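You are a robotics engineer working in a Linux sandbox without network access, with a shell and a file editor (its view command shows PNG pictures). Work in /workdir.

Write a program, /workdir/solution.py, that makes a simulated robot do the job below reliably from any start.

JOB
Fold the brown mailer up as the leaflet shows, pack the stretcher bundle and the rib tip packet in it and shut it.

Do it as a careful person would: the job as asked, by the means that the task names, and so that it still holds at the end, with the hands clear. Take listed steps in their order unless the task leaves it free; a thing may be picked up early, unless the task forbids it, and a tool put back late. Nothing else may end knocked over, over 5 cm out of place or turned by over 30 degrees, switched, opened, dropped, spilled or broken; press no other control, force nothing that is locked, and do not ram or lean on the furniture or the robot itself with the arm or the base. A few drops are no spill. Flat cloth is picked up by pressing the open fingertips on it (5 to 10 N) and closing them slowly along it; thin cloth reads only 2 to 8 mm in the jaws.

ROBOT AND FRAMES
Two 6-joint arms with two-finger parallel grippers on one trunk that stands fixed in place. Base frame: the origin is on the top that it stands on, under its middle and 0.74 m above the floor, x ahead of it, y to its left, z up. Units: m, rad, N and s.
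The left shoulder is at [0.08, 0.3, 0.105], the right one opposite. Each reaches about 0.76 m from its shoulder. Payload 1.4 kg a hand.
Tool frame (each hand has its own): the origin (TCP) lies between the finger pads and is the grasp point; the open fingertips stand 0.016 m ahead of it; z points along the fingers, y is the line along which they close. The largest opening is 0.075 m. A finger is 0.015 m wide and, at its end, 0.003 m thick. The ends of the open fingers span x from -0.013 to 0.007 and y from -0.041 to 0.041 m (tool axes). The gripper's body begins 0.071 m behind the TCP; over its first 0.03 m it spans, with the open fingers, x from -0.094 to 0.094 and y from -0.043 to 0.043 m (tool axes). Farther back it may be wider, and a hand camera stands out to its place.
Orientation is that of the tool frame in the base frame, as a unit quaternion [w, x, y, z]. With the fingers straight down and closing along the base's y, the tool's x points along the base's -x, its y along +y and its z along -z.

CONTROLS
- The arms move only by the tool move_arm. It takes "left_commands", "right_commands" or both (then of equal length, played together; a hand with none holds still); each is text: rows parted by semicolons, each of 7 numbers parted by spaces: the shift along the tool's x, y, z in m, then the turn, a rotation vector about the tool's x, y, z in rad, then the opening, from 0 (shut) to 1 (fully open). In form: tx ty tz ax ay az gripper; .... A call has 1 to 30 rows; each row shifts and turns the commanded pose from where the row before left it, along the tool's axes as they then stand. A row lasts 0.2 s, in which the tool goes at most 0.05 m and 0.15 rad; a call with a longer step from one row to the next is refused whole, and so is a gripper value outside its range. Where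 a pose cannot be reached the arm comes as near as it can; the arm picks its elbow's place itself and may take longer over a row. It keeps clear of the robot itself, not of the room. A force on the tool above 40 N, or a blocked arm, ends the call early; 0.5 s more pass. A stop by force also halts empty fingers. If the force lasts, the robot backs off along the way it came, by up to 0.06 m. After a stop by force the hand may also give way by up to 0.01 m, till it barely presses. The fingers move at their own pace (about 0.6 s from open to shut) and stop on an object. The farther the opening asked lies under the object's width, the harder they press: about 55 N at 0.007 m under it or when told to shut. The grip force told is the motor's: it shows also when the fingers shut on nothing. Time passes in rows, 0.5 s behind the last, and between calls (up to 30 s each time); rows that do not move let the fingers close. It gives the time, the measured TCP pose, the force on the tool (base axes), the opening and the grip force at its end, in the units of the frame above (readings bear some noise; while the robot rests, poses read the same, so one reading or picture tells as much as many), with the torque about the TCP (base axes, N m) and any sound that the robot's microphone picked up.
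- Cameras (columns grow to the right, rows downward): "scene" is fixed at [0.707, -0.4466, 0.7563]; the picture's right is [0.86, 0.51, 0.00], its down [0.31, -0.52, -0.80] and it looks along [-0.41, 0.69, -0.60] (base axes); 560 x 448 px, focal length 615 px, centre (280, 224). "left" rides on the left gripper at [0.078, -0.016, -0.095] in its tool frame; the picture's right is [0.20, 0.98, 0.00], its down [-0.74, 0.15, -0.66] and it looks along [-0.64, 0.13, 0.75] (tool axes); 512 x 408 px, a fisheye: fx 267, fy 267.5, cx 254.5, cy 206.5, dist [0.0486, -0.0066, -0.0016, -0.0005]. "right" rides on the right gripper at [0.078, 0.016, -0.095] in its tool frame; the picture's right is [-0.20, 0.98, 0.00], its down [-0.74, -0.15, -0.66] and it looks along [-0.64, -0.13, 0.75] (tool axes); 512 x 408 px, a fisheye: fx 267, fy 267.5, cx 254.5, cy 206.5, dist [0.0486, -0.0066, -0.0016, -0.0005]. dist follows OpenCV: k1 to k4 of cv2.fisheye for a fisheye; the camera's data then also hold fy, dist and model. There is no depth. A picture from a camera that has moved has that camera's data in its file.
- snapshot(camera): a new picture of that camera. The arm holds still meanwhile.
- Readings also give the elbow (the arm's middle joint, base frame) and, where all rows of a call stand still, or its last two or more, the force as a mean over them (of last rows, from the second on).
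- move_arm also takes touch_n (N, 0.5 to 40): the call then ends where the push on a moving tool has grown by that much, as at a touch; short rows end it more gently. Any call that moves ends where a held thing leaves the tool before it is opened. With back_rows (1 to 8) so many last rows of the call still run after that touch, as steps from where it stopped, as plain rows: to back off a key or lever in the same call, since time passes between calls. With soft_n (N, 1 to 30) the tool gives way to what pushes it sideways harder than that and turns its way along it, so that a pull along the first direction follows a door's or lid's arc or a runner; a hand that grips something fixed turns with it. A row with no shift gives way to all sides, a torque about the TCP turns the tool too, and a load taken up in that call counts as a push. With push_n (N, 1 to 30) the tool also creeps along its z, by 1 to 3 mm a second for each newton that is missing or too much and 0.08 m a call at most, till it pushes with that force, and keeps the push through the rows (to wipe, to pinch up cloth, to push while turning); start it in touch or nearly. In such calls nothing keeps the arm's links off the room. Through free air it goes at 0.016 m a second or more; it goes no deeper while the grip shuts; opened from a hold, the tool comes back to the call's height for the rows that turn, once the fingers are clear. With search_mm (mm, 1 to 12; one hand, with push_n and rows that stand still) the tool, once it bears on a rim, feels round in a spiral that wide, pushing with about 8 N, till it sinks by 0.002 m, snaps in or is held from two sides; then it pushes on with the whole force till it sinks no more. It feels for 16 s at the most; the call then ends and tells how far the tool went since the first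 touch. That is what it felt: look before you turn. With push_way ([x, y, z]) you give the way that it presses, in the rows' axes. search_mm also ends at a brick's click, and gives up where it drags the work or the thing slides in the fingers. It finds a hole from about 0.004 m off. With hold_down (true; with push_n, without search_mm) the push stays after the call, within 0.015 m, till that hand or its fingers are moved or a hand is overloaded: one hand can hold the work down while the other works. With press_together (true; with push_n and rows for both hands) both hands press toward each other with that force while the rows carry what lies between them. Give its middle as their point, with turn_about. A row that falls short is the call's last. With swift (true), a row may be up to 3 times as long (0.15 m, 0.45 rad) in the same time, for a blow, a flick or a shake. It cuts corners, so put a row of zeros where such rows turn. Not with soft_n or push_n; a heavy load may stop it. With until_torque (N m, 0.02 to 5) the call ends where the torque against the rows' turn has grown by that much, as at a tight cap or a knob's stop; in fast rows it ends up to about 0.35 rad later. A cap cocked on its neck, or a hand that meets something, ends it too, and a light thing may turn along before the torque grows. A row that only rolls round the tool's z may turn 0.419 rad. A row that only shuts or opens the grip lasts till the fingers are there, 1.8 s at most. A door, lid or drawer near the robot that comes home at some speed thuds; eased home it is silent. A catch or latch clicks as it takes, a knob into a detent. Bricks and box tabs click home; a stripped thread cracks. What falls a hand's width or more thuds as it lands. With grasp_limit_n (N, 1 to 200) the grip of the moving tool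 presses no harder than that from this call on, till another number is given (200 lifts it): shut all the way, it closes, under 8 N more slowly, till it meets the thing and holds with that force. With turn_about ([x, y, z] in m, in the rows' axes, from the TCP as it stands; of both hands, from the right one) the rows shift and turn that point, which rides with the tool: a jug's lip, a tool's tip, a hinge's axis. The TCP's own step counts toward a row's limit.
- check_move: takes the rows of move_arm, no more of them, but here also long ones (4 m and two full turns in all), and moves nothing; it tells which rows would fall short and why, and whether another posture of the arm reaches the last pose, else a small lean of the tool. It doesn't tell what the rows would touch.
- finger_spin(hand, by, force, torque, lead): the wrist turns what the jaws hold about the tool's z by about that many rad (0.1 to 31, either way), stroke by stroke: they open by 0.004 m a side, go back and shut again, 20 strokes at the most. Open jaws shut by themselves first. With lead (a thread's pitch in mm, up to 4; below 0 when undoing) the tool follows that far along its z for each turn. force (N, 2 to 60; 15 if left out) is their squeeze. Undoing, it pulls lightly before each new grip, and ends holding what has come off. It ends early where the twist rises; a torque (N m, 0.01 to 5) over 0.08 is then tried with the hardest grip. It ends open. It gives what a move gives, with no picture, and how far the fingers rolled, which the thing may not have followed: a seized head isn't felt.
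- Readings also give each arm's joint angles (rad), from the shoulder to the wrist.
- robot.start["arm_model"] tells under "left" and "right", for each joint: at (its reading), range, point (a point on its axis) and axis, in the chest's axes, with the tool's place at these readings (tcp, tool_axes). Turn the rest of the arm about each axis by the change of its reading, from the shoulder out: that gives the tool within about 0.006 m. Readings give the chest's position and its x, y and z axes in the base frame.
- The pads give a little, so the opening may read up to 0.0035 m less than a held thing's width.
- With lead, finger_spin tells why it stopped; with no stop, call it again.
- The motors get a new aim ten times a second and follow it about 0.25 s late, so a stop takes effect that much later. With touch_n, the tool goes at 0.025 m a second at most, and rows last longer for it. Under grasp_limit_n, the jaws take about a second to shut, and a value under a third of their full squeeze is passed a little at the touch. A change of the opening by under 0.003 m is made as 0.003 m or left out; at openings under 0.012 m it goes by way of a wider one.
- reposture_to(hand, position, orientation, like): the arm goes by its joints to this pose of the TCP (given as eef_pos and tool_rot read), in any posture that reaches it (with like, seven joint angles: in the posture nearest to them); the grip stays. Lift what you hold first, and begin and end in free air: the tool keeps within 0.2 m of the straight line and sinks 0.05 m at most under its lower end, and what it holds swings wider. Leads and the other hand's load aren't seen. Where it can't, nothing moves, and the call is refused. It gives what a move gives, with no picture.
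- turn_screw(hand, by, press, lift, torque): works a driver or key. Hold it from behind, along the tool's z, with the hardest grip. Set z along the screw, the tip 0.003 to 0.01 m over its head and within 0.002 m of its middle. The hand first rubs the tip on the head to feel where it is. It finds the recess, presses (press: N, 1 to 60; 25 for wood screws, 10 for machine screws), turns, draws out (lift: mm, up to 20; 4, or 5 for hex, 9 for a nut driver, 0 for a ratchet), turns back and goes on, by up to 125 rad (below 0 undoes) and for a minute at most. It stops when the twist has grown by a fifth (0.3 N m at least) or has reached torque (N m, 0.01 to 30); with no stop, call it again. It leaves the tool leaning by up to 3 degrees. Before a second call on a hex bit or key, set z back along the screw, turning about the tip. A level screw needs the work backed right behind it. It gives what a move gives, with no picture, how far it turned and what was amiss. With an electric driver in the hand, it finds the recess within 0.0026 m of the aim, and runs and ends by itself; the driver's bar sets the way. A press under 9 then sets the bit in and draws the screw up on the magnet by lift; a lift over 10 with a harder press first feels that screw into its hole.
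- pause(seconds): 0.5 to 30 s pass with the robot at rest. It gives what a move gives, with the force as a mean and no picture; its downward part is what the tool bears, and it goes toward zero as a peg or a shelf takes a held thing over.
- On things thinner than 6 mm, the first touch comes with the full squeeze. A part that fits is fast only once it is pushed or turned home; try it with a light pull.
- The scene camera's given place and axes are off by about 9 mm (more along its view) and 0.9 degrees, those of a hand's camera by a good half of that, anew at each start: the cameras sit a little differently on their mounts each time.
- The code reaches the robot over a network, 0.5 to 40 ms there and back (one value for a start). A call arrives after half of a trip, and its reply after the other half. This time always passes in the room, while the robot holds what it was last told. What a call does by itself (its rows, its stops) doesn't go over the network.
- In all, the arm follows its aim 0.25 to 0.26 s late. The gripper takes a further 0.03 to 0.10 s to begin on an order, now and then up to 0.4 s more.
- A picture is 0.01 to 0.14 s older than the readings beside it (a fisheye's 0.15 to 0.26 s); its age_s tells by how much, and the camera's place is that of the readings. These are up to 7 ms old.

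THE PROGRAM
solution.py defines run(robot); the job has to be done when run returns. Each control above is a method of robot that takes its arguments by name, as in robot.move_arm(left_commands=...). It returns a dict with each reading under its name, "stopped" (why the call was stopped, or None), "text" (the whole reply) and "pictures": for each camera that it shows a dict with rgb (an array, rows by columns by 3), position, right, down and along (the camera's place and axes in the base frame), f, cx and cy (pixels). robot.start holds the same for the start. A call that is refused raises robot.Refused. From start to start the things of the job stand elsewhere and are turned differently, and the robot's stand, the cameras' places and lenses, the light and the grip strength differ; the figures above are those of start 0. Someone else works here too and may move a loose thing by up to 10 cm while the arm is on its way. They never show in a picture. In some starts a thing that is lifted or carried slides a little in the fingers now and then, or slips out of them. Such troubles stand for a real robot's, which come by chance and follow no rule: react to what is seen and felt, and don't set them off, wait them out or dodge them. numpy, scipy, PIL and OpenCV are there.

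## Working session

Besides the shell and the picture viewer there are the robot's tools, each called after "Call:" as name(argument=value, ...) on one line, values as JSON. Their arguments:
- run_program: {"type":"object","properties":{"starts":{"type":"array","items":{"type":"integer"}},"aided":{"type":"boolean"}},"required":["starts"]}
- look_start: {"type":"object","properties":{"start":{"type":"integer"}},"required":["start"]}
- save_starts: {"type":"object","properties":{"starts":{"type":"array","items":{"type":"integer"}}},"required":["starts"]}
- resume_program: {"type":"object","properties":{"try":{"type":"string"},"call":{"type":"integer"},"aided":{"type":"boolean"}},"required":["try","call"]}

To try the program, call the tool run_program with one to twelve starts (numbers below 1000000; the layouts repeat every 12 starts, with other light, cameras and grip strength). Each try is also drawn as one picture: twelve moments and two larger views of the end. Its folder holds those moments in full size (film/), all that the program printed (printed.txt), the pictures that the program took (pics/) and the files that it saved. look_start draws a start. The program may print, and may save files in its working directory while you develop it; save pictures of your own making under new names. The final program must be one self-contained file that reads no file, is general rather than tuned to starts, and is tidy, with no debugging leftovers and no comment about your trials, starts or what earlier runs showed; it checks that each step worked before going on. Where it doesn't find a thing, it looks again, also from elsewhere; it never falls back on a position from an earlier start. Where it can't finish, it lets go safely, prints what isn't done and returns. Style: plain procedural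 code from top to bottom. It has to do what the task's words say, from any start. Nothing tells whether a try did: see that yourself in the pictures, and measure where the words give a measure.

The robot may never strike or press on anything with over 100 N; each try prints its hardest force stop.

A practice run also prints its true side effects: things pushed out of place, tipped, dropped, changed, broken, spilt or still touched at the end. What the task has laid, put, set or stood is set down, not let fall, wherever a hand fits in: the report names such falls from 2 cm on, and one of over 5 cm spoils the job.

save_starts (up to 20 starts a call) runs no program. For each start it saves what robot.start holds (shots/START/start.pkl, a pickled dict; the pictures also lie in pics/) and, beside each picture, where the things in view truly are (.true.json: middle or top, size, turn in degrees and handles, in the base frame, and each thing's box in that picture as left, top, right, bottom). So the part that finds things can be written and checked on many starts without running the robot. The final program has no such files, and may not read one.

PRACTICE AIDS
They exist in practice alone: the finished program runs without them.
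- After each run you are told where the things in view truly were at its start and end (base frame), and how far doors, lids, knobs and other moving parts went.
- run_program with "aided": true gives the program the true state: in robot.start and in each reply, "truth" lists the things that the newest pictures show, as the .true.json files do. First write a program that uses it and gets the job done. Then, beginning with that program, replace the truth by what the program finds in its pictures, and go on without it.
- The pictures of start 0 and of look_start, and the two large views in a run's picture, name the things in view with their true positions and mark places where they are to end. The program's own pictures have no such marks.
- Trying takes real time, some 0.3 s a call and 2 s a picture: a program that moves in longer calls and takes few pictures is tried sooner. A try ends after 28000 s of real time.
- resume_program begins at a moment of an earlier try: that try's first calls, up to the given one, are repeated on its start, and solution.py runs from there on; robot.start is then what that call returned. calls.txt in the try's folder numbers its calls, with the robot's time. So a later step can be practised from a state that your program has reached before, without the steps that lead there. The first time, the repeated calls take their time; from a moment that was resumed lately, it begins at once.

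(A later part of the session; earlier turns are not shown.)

```bash
cd /workdir; ls; ls src dev; wc -l src/*.py
```

```text
__pycache__
dev
pics
runs
shots
solution.py
src
start0
dev:
L.py
N.py
aid.py
body.py
calib.pkl
dbg.py
e1.py
e10.py
e11.py
e2.py
e3.py
e4.py
e5.py
e6.py
e7.py
e8.py
e9.py
geo.py
hinge.py
lib0.py
mk
mk.sh
mont.py
r2.py
r3.py
r4.py
r5.py
r6.py
r7.py
r8.py
rect.py
s1.py
s2.py
s3.py
s4.py
t1.py
t2.py
t3.py
t4.py
t5.py
t6.py
t7.py
u1.py
u2.py
u3.py
u4.py
u5.py
vis0.py
vis1.py
x1.py

src:
10_arm.py
20_box.py
30_see.py
40_start.py
50_walls.py
  262 src/10_arm.py
   93 src/20_box.py
  206 src/30_see.py
  108 src/40_start.py
   88 src/50_walls.py
  757 total
```

```bash
cd /workdir; cat src/10_arm.py
```

```text
"""Fold the mailer, pack the two goods in it and shut it."""
from collections import namedtuple
from types import SimpleNamespace

import cv2
import numpy as np
from scipy.optimize import least_squares
from scipy.spatial.transform import Rotation

rad, deg = np.radians, np.degrees
SIDE = {'left': 1, 'right': -1}
OTHER = {'left': 'right', 'right': 'left'}
X, Y, Z = np.eye(3)
ZERO = np.zeros(3)
G = SimpleNamespace()       # what the program knows about the robot and the room


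class Failed(Exception):
    """A step did not work."""


# ---------------------------------------------------------------- geometry

def V(*values):
    return np.array(values, float)


def unit(v):
    return v / (np.linalg.norm(v, axis=-1, keepdims=True) + 1e-12)


def sind(a):
    return np.sin(rad(a))


def cosd(a):
    return np.cos(rad(a))


def Rx(a):
    c, s = np.cos(a), np.sin(a)
    return np.array([[1, 0, 0], [0, c, -s], [0, s, c]])


def Ry(a):
    c, s = np.cos(a), np.sin(a)
    return np.array([[c, 0, s], [0, 1, 0], [-s, 0, c]])


def Rz(a):
    c, s = np.cos(a), np.sin(a)
    return np.array([[c, -s, 0], [s, c, 0], [0, 0, 1]])


def turn_of(R):
    return Rotation.from_matrix(R).as_rotvec()


def turned(v):
    return Rotation.from_rotvec(v).as_matrix()


def frame(z, y):
    """Tool axes with the fingers along z, closing as nearly along y as they can."""
    z = unit(z)
    y = unit(y - z * (y @ z))
    return np.column_stack([np.cross(y, z), y, z])


def downward(heading, lean=0, toward=None):
    """Fingers down, the camera's side facing away from `heading`; the tips lean `toward` a heading (degrees)."""
    toward = heading if toward is None else toward
    return turned(rad(lean) * V(sind(toward), -cosd(toward), 0)) @ Rz(rad(heading)) @ Ry(np.pi)


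# ---------------------------------------------------------------- the arms

JOINT_LOW = V(-2.583, -1.536, 0.035, -1.536, 0.035, -2.059)
JOINT_HIGH = V(3.019, 2.059, 3.054, 1.536, 3.107, 2.059)
STIFFNESS = V(80, 80, 80, 10, 11, 10)       # N m / rad
UPPER_ARM, FOREARM, WRIST, HAND = 0.264, V(-0.06, 0, 0.245), 0.074, V(0.044, 0, 0.1663)
TIP = V(0.002, 0, 0.015)                    # the shut fingers' end, in the tool frame


def foot(h):
    return V(0.06, 0.3 * SIDE[h], 0.105)


def links(h, q):
    """Each joint's point and axis, and the tool's pose."""
    s = SIDE[h]
    R1 = Rz(-s * q[0])
    R2 = R1 @ Ry(q[1])
    R3 = R2 @ Ry(q[2])
    R4 = R3 @ Ry(q[3])
    R5 = R4 @ Rx(-s * (q[4] - np.pi / 2))
    R6 = R5 @ Rz(-s * q[5])
    p2 = foot(h) + 0.02 * R1[:, 0]
    p3 = p2 + UPPER_ARM * R2[:, 2]
    p4 = p3 + R3 @ FOREARM
    p5 = p4 + WRIST * R4[:, 2]
    axes = [-s * Z, R2[:, 1], R2[:, 1], R2[:, 1], -s * R4[:, 0], -s * R6[:, 2]]
    return np.array([foot(h), p2, p3, p4, p5, p5]), np.array(axes), p5 + R6 @ HAND, R6


def fk(h, q):
    return links(h, q)[2:]


def ik(h, p, R):
    """The joint angles for a tool pose, and how far they are from their limits."""
    s = SIDE[h]
    d = p - R @ HAND - foot(h)
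    yaw = np.arctan2(d[1], d[0])
    M = Rz(-yaw) @ R
    pitch = np.arctan2(M[0, 2], M[2, 2]) % (2 * np.pi)
    M = Ry(-pitch) @ M
    side = np.arctan2(-M[1, 2], M[2, 2])
    M = Rx(-side) @ M
    r, z = np.hypot(d[0], d[1]) - 0.02 - WRIST * np.sin(pitch), d[2] - WRIST * np.cos(pitch)
    fore = np.linalg.norm(FOREARM)
    stretch = (r * r + z * z - UPPER_ARM ** 2 - fore ** 2) / (2 * UPPER_ARM * fore)
    bend = np.arccos(np.clip(stretch, -1, 1))
    q2 = np.arctan2(r, z) - np.arctan2(fore * np.sin(bend), UPPER_ARM + fore * np.cos(bend))
    q3 = bend + np.arctan2(-FOREARM[0], FOREARM[2])
    q = V(-s * yaw, q2, q3, pitch - q2 - q3, np.pi / 2 - s * side, -s * np.arctan2(M[1, 0], M[0, 0]))
    return q, min((q - JOINT_LOW).min(), (JOINT_HIGH - q).min(), 2 * (0.97 - stretch))


def read_pose(h):
    w, x, y, z = G.reply[h + '_tool_rot']
    return np.array(G.reply[h + '_eef_pos']), Rotation.from_quat([x, y, z, w]).as_matrix()


def read_joints(h):
    return ik(h, *read_pose(h))[0]


def tool(h):
    """Where the tool truly is: the joints' readings are off by G.offset."""
    return fk(h, read_joints(h) + G.offset[h])


def width(h):
    return G.reply[h + '_width']


# A true tool pose, the opening (None: as it is), and the force and torque that the tool is to exert there.
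Aim = namedtuple('Aim', 'p R grip force torque', defaults=(None, ZERO, ZERO))


def orders(h, aim):
    """The joint readings to ask for, such that the soft arm stands at the aim under its load."""
    q = ik(h, aim.p, aim.R)[0]
    points, axes, _, _ = links(h, q)
    load = (axes * (np.cross(aim.p - points, aim.force) + aim.torque)).sum(1)
    return q + load / STIFFNESS - G.offset[h]


def between(a, b, t):
    def mix(u, v):
        return u + (v - u) * t
    return Aim(mix(a.p, b.p), a.R @ turned(t * turn_of(a.R.T @ b.R)), b.grip,
               mix(a.force, b.force), mix(a.torque, b.torque))


def rows_needed(a, b, step):
    """How many rows take pose a to pose b, at `step` m or 3 * `step` rad a row."""
    far = max(np.linalg.norm(b[0] - a[0]), np.linalg.norm(turn_of(a[1].T @ b[1])) / 3)
    return max(1, int(np.ceil(far / step)))


def play(tracks, **options):
    """Send each hand's list of aims as rows. Returns False where a touch ended them early."""
    plan = []
    now = dict(G.command)
    for aims in zip(*tracks.values()):
        poses = {h: fk(h, orders(h, aim)) for h, aim in zip(tracks, aims)}
        n = max(rows_needed(now[h], poses[h], 0.047) for h in tracks)
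        for i in range(1, n + 1):
            plan.append({h: between(Aim(*now[h]), Aim(*poses[h], aim.grip), i / n) for h, aim in zip(tracks, aims)})
        now.update(poses)
    for first in range(0, len(plan), 30):
        rows = {h: [] for h in tracks}
        for row in plan[first:first + 30]:
            for h, aim in row.items():
                p, R = G.command[h]
                G.command[h] = aim.p, aim.R
                G.grip[h] = G.grip[h] if aim.grip is None else aim.grip
                values = [*R.T @ (aim.p - p), *turn_of(R.T @ aim.R), G.grip[h]]
                rows[h].append(' '.join('%.6f' % v for v in values))
        G.reply = G.robot.move_arm(**{h + '_commands': ';'.join(rows[h]) for h in rows}, **options)
        trouble = G.reply['stopped'] or next((v for k, v in G.reply.items() if 'reach' in k), None)
        if trouble:
            for h in tracks:
                G.command[h], G.aim[h] = read_pose(h), Aim(*tool(h))
            if 'touch_n' in options and G.reply['stopped']:
                return False
            raise Failed('a move ended early: %s' % trouble)
    for h in tracks:
        G.aim[h] = tracks[h][-1]._replace(grip=None)
    return True


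def move(step=0.04, options={}, **ways):
    """Take one hand or both along straight lines through their aims (equally many for both)."""
    tracks = {h: [] for h in ways}
    last = dict(G.aim)
    for aims in zip(*ways.values()):
        n = max(rows_needed(last[h], aim, step) for h, aim in zip(ways, aims))
        for h, aim in zip(ways, aims):
            tracks[h] += [between(last[h], aim, (i + 1) / n) for i in range(n)]
            last[h] = aim
    return play(tracks, **options)


def go(h, *aims, step=0.04, **options):
    return move(step, options, **{h: aims})


def swing(h, *aims):
    """Go through free air by the joints, which avoids their limits on the way."""
    track, last = [], G.aim[h]
    for aim in aims:
        a, b = ik(h, last.p, last.R)[0], ik(h, aim.p, aim.R)[0]
        n = max(1, int(np.ceil(np.abs(b - a).max() / 0.1)))
        track += [Aim(*fk(h, a + (b - a) * (i + 1) / n), aim.grip) for i in range(n)]
        last = aim
    play({h: track})


def set_grip(h, opening, **options):
    play({h: [G.aim[h]._replace(grip=opening)]}, **options)


def shifted(aim, by):
    return aim._replace(p=aim.p + by)


def backed(aim, distance):
    """The aim drawn back along its fingers."""
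    return shifted(aim, -distance * aim.R[:, 2])


def anchor(h, aim):
    """Go to an aim in free air in a way that also tells exactly what the arm's command is."""
    p, R = fk(h, orders(h, aim))
    x, y, z, w = Rotation.from_matrix(R).as_quat().tolist()
    G.reply = G.robot.reposture_to(hand=h, position=p.tolist(), orientation=[w, x, y, z])
    G.command[h], G.aim[h] = (p, R), aim._replace(grip=None)


def for_hand(h, p, R):
    """Poses are written for the right hand; the left one takes their mirror image."""
    M = np.diag([1.0, -SIDE[h], 1.0])
    return M @ p, M @ R @ M


def parked(h):
    return Aim(*for_hand(h, V(0.24, -0.52, 0.13), downward(-45)))
```

```bash
cd /workdir; cat src/20_box.py src/30_see.py
```

```text
# ---------------------------------------------------------------- the mailer's shape
# Its frame: the origin under the middle of the bottom, x toward the front wall, z up. Sizes in mm.

CARD = 0.003
Panel = namedtuple('Panel', 'parent point axis outline')


def cut_panels():
    ear = [(55.5, 97.3), (114, 97.3), (114, 100), (111.5, 126), (96, 145.3), (59, 145.3), (55.5, 141)]
    notch = [(116.5 - 11 * cosd(a), 11 * sind(a)) for a in range(-90, 91, 30)]
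    tuck = [(-222, 86.5), (-262, 86.5), (-271, 84), (-277.5, 77.5), (-280, 68.5)]
    wing = [(-218, 89.4), (-120, 89.4), (-123, 108), (-132, 125), (-146, 138), (-164, 145), (-198, 145)]

    def oblong(x0, x1, y0, y1):
        return [(x0, y0), (x1, y0), (x1, y1), (x0, y1)]

    def mirrored(outline, x, y):
        return [(x * a, y * b) for a, b in outline[::x * y]]

    cuts = {'bottom': (None, (0, 0), Z, oblong(-54, 54, -100.7, 100.7)),
            'front': ('bottom', (54, 0), -Y, [(54, 97.3), (54, -97.3), (116.5, -97.3)] + notch + [(116.5, 97.3)]),
            'back': ('bottom', (-54, 0), Y, oblong(-117, -54, -97.3, 97.3)),
            'lid': ('back', (-117, 0), Y, oblong(-222, -117, -89.4, 89.4)),
            'tuck': ('lid', (-222, 0), Y, tuck + mirrored(tuck, 1, -1))}
    for h, s in SIDE.items():
        for name, parent, y, outline in (('front ear', 'front', 97.3, ear),
                                         ('back ear', 'back', 97.3, mirrored(ear, -1, 1)),
                                         ('outer', 'bottom', 100.7, oblong(-54, 54, 100.7, 163.7)),
                                         ('top', h + ' outer', 163.7, oblong(-54, 54, 163.7, 170.7)),
                                         ('inner', h + ' top', 170.7, oblong(-50, 50, 170.7, 231)),
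                                         ('wing', 'lid', 89.4, wing)):
            cuts[h + ' ' + name] = (parent, (0, s * y), s * X, mirrored(outline, 1, s))
    return {name: Panel(parent, V(*point, 500 * CARD) / 1000, axis, np.array(outline) / 1000)
            for name, (parent, point, axis, outline) in cuts.items()}


PANELS = cut_panels()


def panel_poses(box, folds):
    """Each panel's turn and shift out of the flat blank's frame, for a box pose and fold angles in degrees."""
    poses = {}
    for name, panel in PANELS.items():
        p, R = poses.get(panel.parent, box)
        fold = turned(panel.axis * rad(folds.get(name, 0)))
        poses[name] = p + R @ (panel.point - fold @ panel.point), R @ fold
    return poses


def inside(outline, points):
    a, b = outline[:, None], np.roll(outline, -1, 0)[:, None]
    x, y = points[:, 0], points[:, 1]
    cross = a[..., 0] + (y - a[..., 1]) * (b[..., 0] - a[..., 0]) / (b[..., 1] - a[..., 1] + 1e-12)
    return (((a[..., 1] > y) != (b[..., 1] > y)) & (x < cross)).sum(0) % 2 == 1


def rim_points(step=0.004):
    """Points along every panel's rim: the panel's number, the place and the way outward."""
    found = []
    for k, panel in enumerate(PANELS.values()):
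        for a, b in zip(panel.outline, np.roll(panel.outline, -1, 0)):
            n, (u, v) = max(1, int(np.linalg.norm(b - a) / step)), unit(b - a)
            found += [(k, [*(a + (b - a) * (i + 0.5) / n), CARD / 2], [v, -u, 0]) for i in range(n)]
    return [np.array(column) for column in zip(*found)]


RIM_PANEL, RIM_POINT, RIM_OUT = rim_points()


def first_hit(poses, eye, rays):
    """The number of the panel that each ray meets first (-1: none), and how far away."""
    nearest, which = np.full(len(rays), 9.0), np.full(len(rays), -1)
    for k, (name, (p, R)) in enumerate(poses.items()):
        o, d = (eye - p) @ R, rays @ R
        s = (CARD / 2 - o[2]) / np.where(np.abs(d[:, 2]) < 1e-9, 1e-9, d[:, 2])
        hit = (s > 0) & (s < nearest) & inside(PANELS[name].outline, o[:2] + s[:, None] * d[:, :2])
        nearest[hit], which[hit] = s[hit], k
    return which, nearest


def placed(h, x, y, heading):
    """A pose of the mailer on the table, written for work with the right hand."""
    return for_hand(h, V(x, y, 0), Rz(rad(heading)))


def on_box(h, point, R, grip=None, force=ZERO, torque=ZERO, tip=ZERO, box=None):
    """The aim that puts the tool's point `tip` at a point (mm) of the mailer's frame, written for the right hand."""
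    p, B = G.box if box is None else box
    M = np.diag([1.0, -SIDE[h], 1.0])
    point, R = for_hand(h, np.asarray(point, float) / 1000 - R @ tip, R)
    return Aim(p + B @ point, B @ R, grip, B @ M @ force, -SIDE[h] * B @ M @ torque)


# ---------------------------------------------------------------- seeing

def project(view, points):
    """Pixel places of points in the base frame."""
    cam = view.camera
    x, y, z = np.moveaxis((points - view.p) @ view.R, -1, 0)
    if 'dist' not in cam:
        z = np.maximum(z, 1e-3)
        return np.stack([cam['cx'] + cam['f'] * x / z, cam['cy'] + cam['f'] * y / z], -1)
    r = np.hypot(x, y) + 1e-12
    angle = np.arctan2(r, z)
    bent = angle * np.polyval([*cam['dist'][::-1], 1], np.minimum(angle, 1.45) ** 2) + 10 * (angle > 1.45)
    return np.stack([cam['cx'] + cam['f'] * bent * x / r, cam['cy'] + cam['fy'] * bent * y / r], -1)


def sample(image, pixels):
    pixels = pixels.astype(np.float32)
    return cv2.remap(image, pixels[..., 0], pixels[..., 1], cv2.INTER_LINEAR, borderValue=0)


def view_of(camera, pose=None):
    """A picture with its camera's place; without a pose, the one that the robot tells."""
    p, R = pose or (np.array(camera['position']), np.column_stack([camera['right'], camera['down'], camera['along']]))
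    return SimpleNamespace(camera=camera, p=p, R=R, rgb=cv2.GaussianBlur(camera['rgb'].astype(np.float32), (0, 0), 0.7))


def look(name):
    camera = G.robot.snapshot(camera=name)['pictures'][name]
    if name == 'scene':
        return view_of(camera, G.scene)
    (p, R), (shift, turn) = tool(name), G.mount[name]
    return view_of(camera, (p + R @ shift, R @ turn))


def redness(rgb):
    """Above zero for card, below for the green table."""
    return (rgb[..., 0] - rgb[..., 1]) / (rgb.sum(-1) + 30)


def from_above(view, height=0.0, cell=0.0025):
    """The picture redrawn as a map of a level plane, and each of its cells' places."""
    x, y = np.meshgrid(np.arange(-0.2, 0.65, cell), np.arange(-0.8, 0.85, cell), indexing='ij')
    points = np.stack([x, y, np.full_like(x, height)], -1)
    return sample(view.rgb, project(view, points)), points


FINGER_RIM = np.array([(7, 15, -33), (7, 6.6, -14), (7, 3.7, 1), (7, 2.4, 9), (6, 1.9, 14.5), (5, 1.2, 15.9),
                       (4, 0.3, 15.6), (-4, 0, 15.3), (-9.5, 0, 11), (-13, 0, 6.8), (-21, 0, -3), (-30, 0, -15.5)]) / 1000


def find_mount(h, camera):
    """Where a hand's camera sits in its tool frame, from the outline of the open fingers."""
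    view = view_of(camera)
    p, R = read_pose(h)
    p0, R0 = view.p, view.R = R.T @ (view.p - p), R.T @ view.R
    light = view.rgb.max(2) + 15
    points, ahead, sides = [], [], []
    for s in (-1, 1):
        rim = FINGER_RIM * [1, s, 1] + [0, s * width(h) / 2, 0]
        for a, b in zip(rim[:-1], rim[1:]):
            n = int(np.clip(np.linalg.norm(b - a) / 0.003, 2, 5))
            points += [a + (b - a) * (i + 0.5) / n for i in range(n)]
            ahead += [1e-4 * unit(b - a)] * n
            sides += [[s]] * n
    points = np.array(points)
    out = unit(project(view, points + ahead) - project(view, points))[:, ::-1] * [-1, 1] * sides
    grid = np.arange(-0.012, 0.0121, 0.001)
    shifts = np.stack(np.meshgrid(grid, grid, 1.5 * grid[::3]), -1).reshape(-1, 3) @ R0.T
    pixels = project(view, points - shifts[:, None])
    contrast = np.log((sample(light, pixels + 2 * out) + 1) / (sample(light, pixels - 2 * out) + 1))
    change = np.r_[shifts[np.clip(contrast, -0.1, 0.35).mean(1).argmax()], ZERO]

    def seen(change):
        view.p, view.R = p0 + change[:3], turned(change[3:]) @ R0
        return project(view, points)

    for span in (4, 3, 2, 2):
        pixels, steps = seen(change), np.arange(-span - 1, span + 1.01, 0.25)
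        profile = sample(light, pixels[:, None] + steps[:, None] * out[:, None])
        rise = profile[:, 8:] - profile[:, :-8]
        edge, clear = pixels + steps[4:-4][rise.argmax(1), None] * out, rise.max(1) > 8
        change = least_squares(lambda c: np.r_[softened(((seen(c) - edge) * out).sum(1)[clear], 0.7),
                                               c[:3] / 0.005, c[3:] / 0.003], change, x_scale=0.001).x
    seen(change)
    return view.p, view.R


def softened(errors, scale):
    """Errors whose squares grow only slowly beyond `scale`."""
    return np.sign(errors) * scale * np.sqrt(np.log1p((errors / scale) ** 2))


def find_table_edge(view):
    rgb, points = from_above(view)
    green = (redness(rgb) < -0.04) & (rgb[..., 1] > rgb[..., 2])
    rows = np.nonzero(green.sum(1) > 15)[0]
    if not len(rows):
        raise Failed('the table is not in view')
    return points[rows.max(), 0, 0]


def search_blank(view, headings=range(0, 360, 3), near=None):
    """The flat blank's pose, to a few mm, and how well it fits (1 at best)."""
    cell = 0.005
    rgb, points = from_above(view, cell=cell)
    red = redness(rgb)
    score = cv2.copyMakeBorder((red > 0.03).astype(np.float32) - (red < -0.03), 64, 64, 64, 64, cv2.BORDER_CONSTANT)
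    best = (-2, None)
    for heading in headings:
        shape = np.zeros((129, 129), np.uint8)
        for panel in PANELS.values():
            corners = (panel.outline @ Rz(rad(heading))[:2, :2].T / cell + 64)[:, ::-1]
            cv2.fillPoly(shape, [np.round(corners * 16).astype(np.int32)], 1, shift=4)
        pattern = 2.0 * shape - cv2.dilate(shape, np.ones((11, 11), np.uint8))
        fits = cv2.matchTemplate(score, pattern.astype(np.float32), cv2.TM_CCORR) / np.abs(pattern).sum()
        if near is not None:
            fits[np.linalg.norm(points - near, axis=-1) > 0.08] = -1
        if fits.max() > best[0]:
            best = fits.max(), (points[np.unravel_index(fits.argmax(), fits.shape)], Rz(rad(heading)))
    return best[1], best[0]


def rim_in_room(poses, index):
    p, R = (np.array(column)[RIM_PANEL[index]] for column in zip(*poses.values()))
    return np.einsum('nij,nj->ni', R, RIM_POINT[index]) + p, np.einsum('nij,nj->ni', R, RIM_OUT[index]), R[:, :, 2]


def trace_outline(view, poses, span):
    """Where the mailer's outline against the table shows, within `span` pixels of where it is expected.

    Gives the rim points' numbers, their steps to the card's corner, the pixels found and the ways outward."""
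    points, out, normal = rim_in_room(poses, slice(None))
    away = unit(np.cross(np.cross(normal, out), points - view.p))
    away *= np.sign((away * out).sum(1))[:, None]
    corner = np.sign((away * normal).sum(1))[:, None] * normal * CARD / 2
    points = points + corner
    free = np.ones(len(points), bool)
    for gap in (0.001, 0.005):
        free &= first_hit(poses, view.p, unit(points + gap * away - view.p))[0] < 0
    index = np.nonzero(free)[0]
    points, away = points[index], away[index]
    pixels = project(view, points)
    along = unit(project(view, points + 0.001 * np.cross(away, unit(points - view.p))) - pixels)
    across = along[:, ::-1] * [-1, 1]
    across *= np.sign(((project(view, points + 0.001 * away) - pixels) * across).sum(1))[:, None]
    steps = np.arange(-span - 3, span + 3.01, 0.5)
    profile = sample(view.rgb, pixels[:, None] + steps[:, None] * across[:, None])
    red, light = redness(profile), np.log(profile[..., 0] + 10)
    drop = (light[:, 4:-8] - light[:, 8:-4]) * ((red[:, :-12] > 0.03) & (red[:, 12:] < -0.03))
    peak = drop.argmax(1)
    good = (drop.max(1) > 0.15) & (peak > 0) & (peak < drop.shape[1] - 1)
    a, b, c = (drop[good, peak[good] + k] for k in (-1, 0, 1))
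    offset = steps[6:-6][peak[good]] + 0.5 * np.clip(0.5 * (a - c) / (a - 2 * b + c - 1e-9), -0.5, 0.5)
    return index[good], corner[index[good]], pixels[good] + offset[:, None] * across[good], across[good]


def hangs_on(name, hinge):
    return name is not None and (name == hinge or hangs_on(PANELS[name].parent, hinge))


ON_TABLE = V(0.03, 0.03, 0.001, 0.004, 0.004, 0.2)      # how far a pose may be off: m and rad
ANYWHERE = V(0.02, 0.02, 0.02, 0.08, 0.08, 0.08)


def fit_mailer(views, box, folds, doubt=ON_TABLE, loose={}, spans=(16, 10, 6, 4, 3)):
    """Refine the mailer's pose, and the folds named in `loose` (with their doubt in degrees), on its outline."""
    prior = np.diag(9 / np.r_[doubt, rad(list(loose.values()))] ** 2)
    swings = np.array([[hangs_on(name, hinge) for hinge in loose] for name in PANELS], float)
    change = np.zeros(len(prior))

    def state():
        return ((box[0] + change[:3], turned(change[3:6]) @ box[1]),
                {**folds, **{name: folds.get(name, 0) + deg(a) for name, a in zip(loose, change[6:])}})

    for span in spans:
        traces = [trace_outline(view, panel_poses(*state()), span) for view in views]
        for _ in range(3):
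            poses, slopes, errors = panel_poses(*state()), [], []
            for view, (index, corner, edge, across) in zip(views, traces):
                points = rim_in_room(poses, index)[0] + corner
                pixels = project(view, points)
                slope = np.column_stack([((project(view, points + 1e-5 * e) - pixels) * across).sum(1) / 1e-5
                                         for e in np.eye(3)])
                columns = [slope, np.cross(points - poses['bottom'][0], slope)]
                for k, name in enumerate(loose):
                    p, R = poses[name]
                    motion = np.cross(R @ PANELS[name].axis, points - p - R @ PANELS[name].point)
                    columns.append(((slope * motion).sum(1) * swings[RIM_PANEL[index], k])[:, None])
                slopes.append(np.hstack(columns))
                errors.append(((pixels - edge) * across).sum(1))
            slopes, errors = np.vstack(slopes), np.concatenate(errors)
            weighed = slopes.T / (1 + (errors / max(0.7, span / 4)) ** 2)
            change -= np.linalg.solve(weighed @ slopes + prior, weighed @ errors + prior @ change)
    box, folds = state()
    return SimpleNamespace(box=box, folds=folds, support=int((np.abs(errors) < 1.2).sum()), traced=len(errors),
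                           doubt=np.sqrt(np.diag(np.linalg.inv(weighed @ slopes + prior))))


def find_blank(view, doubt=ON_TABLE):
    box, quality = search_blank(view)
    found = fit_mailer([view], box, {}, doubt, spans=(8, 6, 4, 3, 2))
    if quality < 0.35 or found.support < 60:
        raise Failed('the flat mailer is not in view')
    return found.box
```

```bash
cd /workdir; cat src/40_start.py src/50_walls.py dev/dbg.py dev/mk dev/x1.py dev/N.py
```

```text
# ---------------------------------------------------------------- getting ready

def heading_of(R):
    return deg(np.arctan2(R[1, 0], R[0, 0]))


def gap_between(a, b):
    """How far apart two poses of the mailer are: m and degrees."""
    return np.linalg.norm(a[0] - b[0]), deg(np.linalg.norm(turn_of(a[1].T @ b[1])))


def wake(robot):
    G.robot, G.reply, G.scene, G.folds = robot, robot.start, None, {}
    G.offset = {h: np.zeros(6) for h in SIDE}
    G.grip = {h: 1.0 for h in SIDE}
    G.command = {h: read_pose(h) for h in SIDE}
    G.aim = {h: Aim(*read_pose(h)) for h in SIDE}
    G.mount = {h: find_mount(h, robot.start['pictures'][h]) for h in SIDE}
    for h in SIDE:
        anchor(h, parked(h))


def in_sight(h, aim, points):
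    """Which points a hand's camera would show from an aim, clear of its own gripper."""
    shift, turn = G.mount[h]
    view = SimpleNamespace(camera=G.robot.start['pictures'][h], p=aim.p + aim.R @ shift, R=aim.R @ turn)
    u, v = project(view, points).T
    return (np.abs(u - 256) < 235) & (v > 15) & (v < 300) & ((v < 200) | (np.abs(u - 256) < 70) | (np.abs(u - 256) > 160))


def survey_aims(h, box, count=4):
    """Poses from which a hand's camera sees much of the blank's outline, in postures as unlike as can be."""
    points, out, _ = rim_in_room(panel_poses(box, {}), slice(None))
    beside = points + 0.005 * out
    outline = points[(first_hit(panel_poses(box, {}), box[0] + Z, unit(beside - box[0] - Z))[0] < 0)
                     & (beside[:, 0] < G.edge - 0.02)]
    random, found = np.random.default_rng(0), []
    for _ in range(1500):
        p = V(random.uniform(0.19, 0.38), box[0][1] + random.uniform(-0.2, 0.2), random.uniform(0.08, 0.14))
        aim = Aim(p, downward(random.uniform(0, 360), random.uniform(0, 35), random.uniform(0, 360)))
        q, room = ik(h, aim.p, aim.R)
        joints, axes, _, _ = links(h, q)
        apart = [np.linalg.norm((point - foot(g))[:2]) for g in SIDE for point in (p, joints[4], p + aim.R @ G.mount[h][0])]
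        if room > 0.12 and min(apart) > 0.17 and joints[4, 0] > 0.17 and abs(q[0]) < 1.15:
            effect = np.hstack([np.cross(axes, p - joints) / 0.0015, axes / 0.007])
            found.append((in_sight(h, aim, outline).sum(), aim, effect @ effect.T))
    found = sorted(found, key=lambda f: -f[0])[:max(count, len(found) // 3)]
    known, aims = np.eye(6), []
    while found and len(aims) < count:
        _, aim, gain = found.pop(int(np.argmax([np.linalg.slogdet(known + f[2])[1] - sum(
            1 / (0.1 + np.linalg.norm(turn_of(f[1].R.T @ a.R))) for a in aims) for f in found])))
        known = known + gain
        aims.append(aim)
    return aims


def survey(box):
    """Look at the blank with both hands; each sighting is the joints' readings and the tool's pose in its frame."""
    sightings = []
    for h in SIDE:
        for aim in survey_aims(h, box):
            swing(h, aim)
            G.reply = G.robot.pause(seconds=0.5)
            view = look(h)
            guess = search_blank(view, heading_of(box[1]) + np.arange(-9, 10, 3), box[0])[0]
            found = fit_mailer([view], guess, {}, ANYWHERE, spans=(30, 24, 16, 10, 6, 4, 3, 3))
            if found.support > max(60, 0.7 * found.traced):
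                (p, R), (c, B) = tool(h), found.box
                sightings.append((h, read_joints(h), B.T @ (p - c), B.T @ R))
        swing(h, parked(h))
    return sightings


def calibrate():
    """Find the joints' offsets, the blank's pose and the scene camera's, such that all sightings agree."""
    for _ in range(4):
        G.scene = None
        view = look('scene')
        before, G.edge = find_blank(view, ANYWHERE), find_table_edge(view)
        level = before[0] * [1, 1, 0], Rz(rad(heading_of(before[1])))
        sightings = survey(level)
        view = look('scene')
        after = find_blank(view, ANYWHERE)
        shift, turn = gap_between(before, after)
        if shift < 0.004 and turn < 1 and all(sum(s[0] == h for s in sightings) >= 3 for h in SIDE):
            break
    else:
        raise Failed('the hands could not see the blank lying still')

    def unpacked(x):
        return (level[0] + V(x[0], x[1], 0), Rz(x[2]) @ level[1]), {'left': x[3:9], 'right': x[9:15]}

    def errors(x):
        (c, B), offset = unpacked(x)
        found = [x[:3] / 0.02, x[3:] / 0.035]
        for h, q, point, axes in sightings:
            p, R = fk(h, q + offset[h])
            found += [softened((c + B @ point - p) / 0.0015, 3), softened(turn_of(B @ axes @ R.T) / 0.007, 3)]
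        return np.concatenate(found)

    G.box, G.offset = unpacked(least_squares(errors, np.zeros(15), x_scale=0.01).x)
    G.aim = {h: Aim(*fk(h, ik(h, *G.command[h])[0] + G.offset[h])) for h in SIDE}
    turn = G.box[1] @ after[1].T
    G.scene = view.p, view.R = G.box[0] + turn @ (view.p - after[0]), turn @ view.R
    G.edge = find_table_edge(view)
    G.first = 'right' if G.box[0][1] > 0 else 'left'


# ---------------------------------------------------------------- the front and back walls

def spring(angle):
    """The moment (N m) that bends a long crease to this angle for the first time."""
    return 0.004 * angle + 0.04 * (angle > 0)


def resting(angle):
    """The angle that a crease springs back to."""
    return max(0.0, 0.6 * (angle - 8))


def blend(a, b, t):
    """A pose of the mailer on the way from one to another."""
    return between(Aim(*a), Aim(*b), float(np.clip(t, 0, 1)))[:2]


def drag_aims(h, target):
    """Where to press the open fingers on the flat blank and where to take them, with the most room for the arm."""
    best = (0.05, None)
    for x in (-85, -40, 0):
        for y in (-50, 0, 50):
            for heading in range(0, 360, 20):
                aims = [on_box(h, (x, y, 3), downward(heading), tip=V(0, 0, 0.016), box=box) for box in (G.box, target)]
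                room = min(min(ik(h, aim.p + up * Z, aim.R)[1] for up in (0, 0.06)) for aim in aims)
                wrists = [(aim.p - aim.R @ HAND)[:2] for aim in aims]
                room = min(room, *(4 * (np.linalg.norm(w - foot(h)[:2]) - 0.13) for w in wrists),
                           *(4 * (np.linalg.norm(w) - 0.11) for w in wrists),
                           *(10 * (G.edge - 0.04 - aim.p[0]) for aim in aims))
                if room > best[0]:
                    best = room, aims
    return best[1]


def drag_to_edge():
    """Slide the blank until a corner of its front wall stands out over the table's edge."""
    target = placed(G.first, G.edge - 0.04, 0.14, np.interp(G.edge, (0.3, 0.43), (-43, -52)))
    for attempt in range(5):
        shift, turn = gap_between(G.box, target)
        print('drag', round(shift, 3), round(turn, 1))
        if shift < 0.012 and turn < 3.5:
            return
        h = next((h for h in (OTHER[G.first], G.first) if drag_aims(h, target)), None)
        if h is None:
            break
        start, end = (aim._replace(force=-10 * Z) for aim in drag_aims(h, target))
        swing(h, Aim(start.p + 0.06 * Z, start.R, 1.0))
        go(h, start, step=0.015)
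        go(h, end, step=0.015)
        p, R = tool(h)
        go(h, end._replace(p=end.p + (end.p - p) * [1, 1, 0], R=Rz(turn_of(end.R @ R.T)[2]) @ end.R), step=0.01)
        st('dragged', h)
        go(h, Aim(*tool(h)), Aim(end.p + 0.06 * Z, end.R), step=0.02)
        swing(h, parked(h))
        G.box = find_blank(look('scene'))
    raise Failed('the blank could not be brought to the edge of the table')


def on_front(h, angle, y, lean, grip=None, depth=44, press=0.0, moment=0.0, box=None):
    """The aim that pinches the front wall, standing at `angle`, `depth` mm from its crease."""
    up, inward = V(cosd(angle), 0, sind(angle)), V(-sind(angle), 0, cosd(angle))
    R = frame(sind(lean) * Y - cosd(lean) * up, inward)
    torque = np.cross(-depth / 1000 * up, -press * Z) - moment * Y
    return on_box(h, V(54, y, 1.5) + depth * up, R, grip, -press * Z, torque, box=box)


def fold_front():
    h = G.first
    pinch = on_front(h, 0, 60, 38, 0.45)
    pinch = pinch._replace(R=pinch.R @ Rz(rad(-4) * SIDE[h]))
    swing(h, shifted(backed(pinch, 0.05), 0.1 * Z))
    go(h, backed(pinch, 0.05), pinch, step=0.02)
    st('at edge', h)
    set_grip(h, 0)
    st('pinched', h)
    home = placed(h, min(0.28, G.edge - 0.04), 0.15, 0)
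    for part in (range(5, 45, 5), range(45, 100, 5), range(100, 151, 5)):
        go(h, *(on_front(h, a, 60, 38, press=2 + spring(a) / 0.1, moment=spring(a), box=blend(G.box, home, (a - 40) / 70))
                for a in part), step=0.02)
        st('fold', h)
    G.box = home
    go(h, *(on_front(h, a, 60, 38, press=(a - 80) / 10, moment=(a - 85) / 100) for a in range(145, 84, -10)), step=0.02)
    set_grip(h, 0.4)
    go(h, backed(G.aim[h], 0.06))
    swing(h, parked(h))
    look('scene')


# ---- practice wrapper (never in the final program)
import pickle, traceback
D=SimpleNamespace(n=0,truth={},log=[],shots=[])
SHORT={'front':'fw','back':'bw','lid':'l','tuck':'lt','front ear':'fe','back ear':'be','outer':'ow','top':'wt','inner':'iw','wing':'lw'}
LONG={'front':'front wall','back':'back wall','lid':'lid','tuck':'lid tuck','front ear':'front ear','back ear':'back ear','outer':'outer wall','top':'wall top','inner':'inner wall','wing':'lid wing'}
def tname(k):
    s,_,r=k.partition(' ')
    return 'brown mailer '+(OTHER[s]+' '+LONG[r] if s in SIDE else LONG.get(k,''))
def sname(k):
    s,_,r=k.partition(' '); return s[0].upper()+SHORT[r] if s in SIDE else SHORT[k]
def note(r):
    for t in r.get('truth') or []: D.truth[t['name']]=dict(t,n=D.n)
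def strip(r): return {k:v for k,v in r.items() if k not in('pictures',)}
class Spy:
    def __init__(s,r): s.r=r; s.start=r.start; s.Refused=r.Refused; note(r.start)
    def __getattr__(s,name):
        def f(**k):
            D.n+=1; r=getattr(s.r,name)(**k); note(r)
            if name=='snapshot':
                c=k['camera']; D.shots.append(dict(n=D.n,name=c,camera=r['pictures'][c],truth=dict(D.truth),state=state(),tag=getattr(D,'tag','')))
            else:
                D.log.append(dict(n=D.n,name=name,r=strip(r),command=dict(getattr(G,'command',{})),truth=dict(D.truth)))
                for kk,v in r.items():
                    if v and ('reach' in kk or kk=='stopped' or 'sound' in kk or 'heard' in kk): print('  !',D.n,kk,str(v)[:160])
            return r
        return f
def state(): return pickle.loads(pickle.dumps({k:(strip(v) if k=='reply' else {h:tuple(a) for h,a in v.items()} if k=='aim' else v) for k,v in G.__dict__.items() if k!='robot'}))
def true_box():
    m=D.truth['brown mailer']; return V(*m['centre'][:2],0),Rz(rad(m['yaw']-90))
def true_folds(): return {k:D.truth[tname(k)]['now'] for k in PANELS if k!='bottom' and tname(k) in D.truth}
def use_truth(): G.box=true_box(); G.folds=true_folds()
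def st(tag='',*hands):
    s='%d %s'%(D.n,tag)
    if D.truth:
        m=D.truth['brown mailer']; s+=' box %d,%d,%d th %.0f tilt %.0f |'%(*(1000*np.array(m['centre'])),m['yaw']-90,m['tilt'])
        s+=' '.join('%s=%.0f%s'%(sname(k),a,'?'*(D.truth[tname(k)].get('n',0)<D.n)) for k,a in true_folds().items() if abs(a)>1.5)
    for h in hands:
        p,R=tool(h); c,B=true_box() if D.truth else G.box; a=G.aim[h]
        s+=' | %s tip %s err %s %.0fdeg w%.1f'%(h[0],(B.T@(p+R@TIP-c)*1000).round().astype(int),(B.T@(p-a.p)*1000).round().astype(int),deg(np.linalg.norm(turn_of(R@a.R.T))),1000*width(h))
    print(s)
def chk():
    c,B=true_box(); print('   est err mm',((G.box[0]-c)*1000).round(1),'deg',deg(turn_of(G.box[1]@B.T)).round(1))
def practice(robot,steps,resume=None):
    robot=Spy(robot)
    try:
        if resume:
            s=pickle.load(open('/workdir/runs/%s.pkl'%resume,'rb')); D.n=s.pop('n'); D.truth={**s.pop('truth'),**D.truth}; G.__dict__.update(s); G.robot=robot
            G.aim={h:Aim(*a) for h,a in G.aim.items()}
        else: wake(robot)
        for step in steps:
            D.tag=getattr(step,'__name__',''); step()
            pickle.dump(dict(state(),n=D.n,truth=D.truth),open('s%d.pkl'%D.n,'wb')); st('== '+D.tag+' done')
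    except Exception: print(traceback.format_exc()[-700:]); st('FAILED','left','right')
    finally: pickle.dump(dict(log=D.log,shots=D.shots),open('log.pkl','wb'))
#!/bin/bash
# practice build: src + dbg + experiment file
cd /workdir; cat src/[1-8]*.py dev/dbg.py "$@" > solution.py; python3 -m py_compile solution.py
def info(): chk(); print('edge',round(G.edge,3),G.first,{h:deg(G.offset[h]).round(1) for h in SIDE})
def run(robot): practice(robot,[calibrate,info,drag_to_edge,chk,fold_front])
import glob,json,pickle
for _f in sorted(glob.glob('/workdir/src/[1-8]*.py'))+['/workdir/dev/dbg.py']: exec(compile(open(_f).read(),_f,'exec'))
def load(run): return pickle.load(open('/workdir/runs/%s/log.pkl'%run,'rb'))
def restore(s):
    G.__dict__.update(s['state']); G.aim={h:Aim(*a) for h,a in G.aim.items()}; D.truth=s['truth']; n=s['name']
    if n=='scene': return view_of(s['camera'],G.scene)
    (p,R),(sh,t)=tool(n),G.mount[n]; return view_of(s['camera'],(p+R@sh,R@t))
def overlay(view,box,folds,scale=1,col=(255,0,255),im=None):
    if im is None: im=cv2.resize(view.camera['rgb'],None,fx=scale,fy=scale,interpolation=cv2.INTER_CUBIC)
    for k,(p,R) in panel_poses(box,folds).items():
        o=PANELS[k].outline; pts=np.vstack([np.linspace(a,b,12) for a,b in zip(o,np.roll(o,-1,0))])
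        uv=(project(view,np.column_stack([pts,np.full(len(pts),CARD/2)])@R.T+p)+0.5)*scale-0.5
        for a,b in zip(uv[:-1],uv[1:]):
            if max(np.abs(a).max(),np.abs(b).max())<700*scale: cv2.line(im,tuple((a*16).astype(int)),tuple((b*16).astype(int)),col,1,cv2.LINE_AA,4)
    return im
def sheet(ims,cols,path='/workdir/pics/m.png',size=None):
    H,W=size or ims[0].shape[:2]; ims=[cv2.resize(i,(W,H),interpolation=cv2.INTER_AREA) for i in ims]
    ims=ims+[ims[0]*0+255]*(-len(ims)%cols); cv2.imwrite(path,np.vstack([np.hstack(ims[i:i+cols]) for i in range(0,len(ims),cols)])[...,::-1])
```

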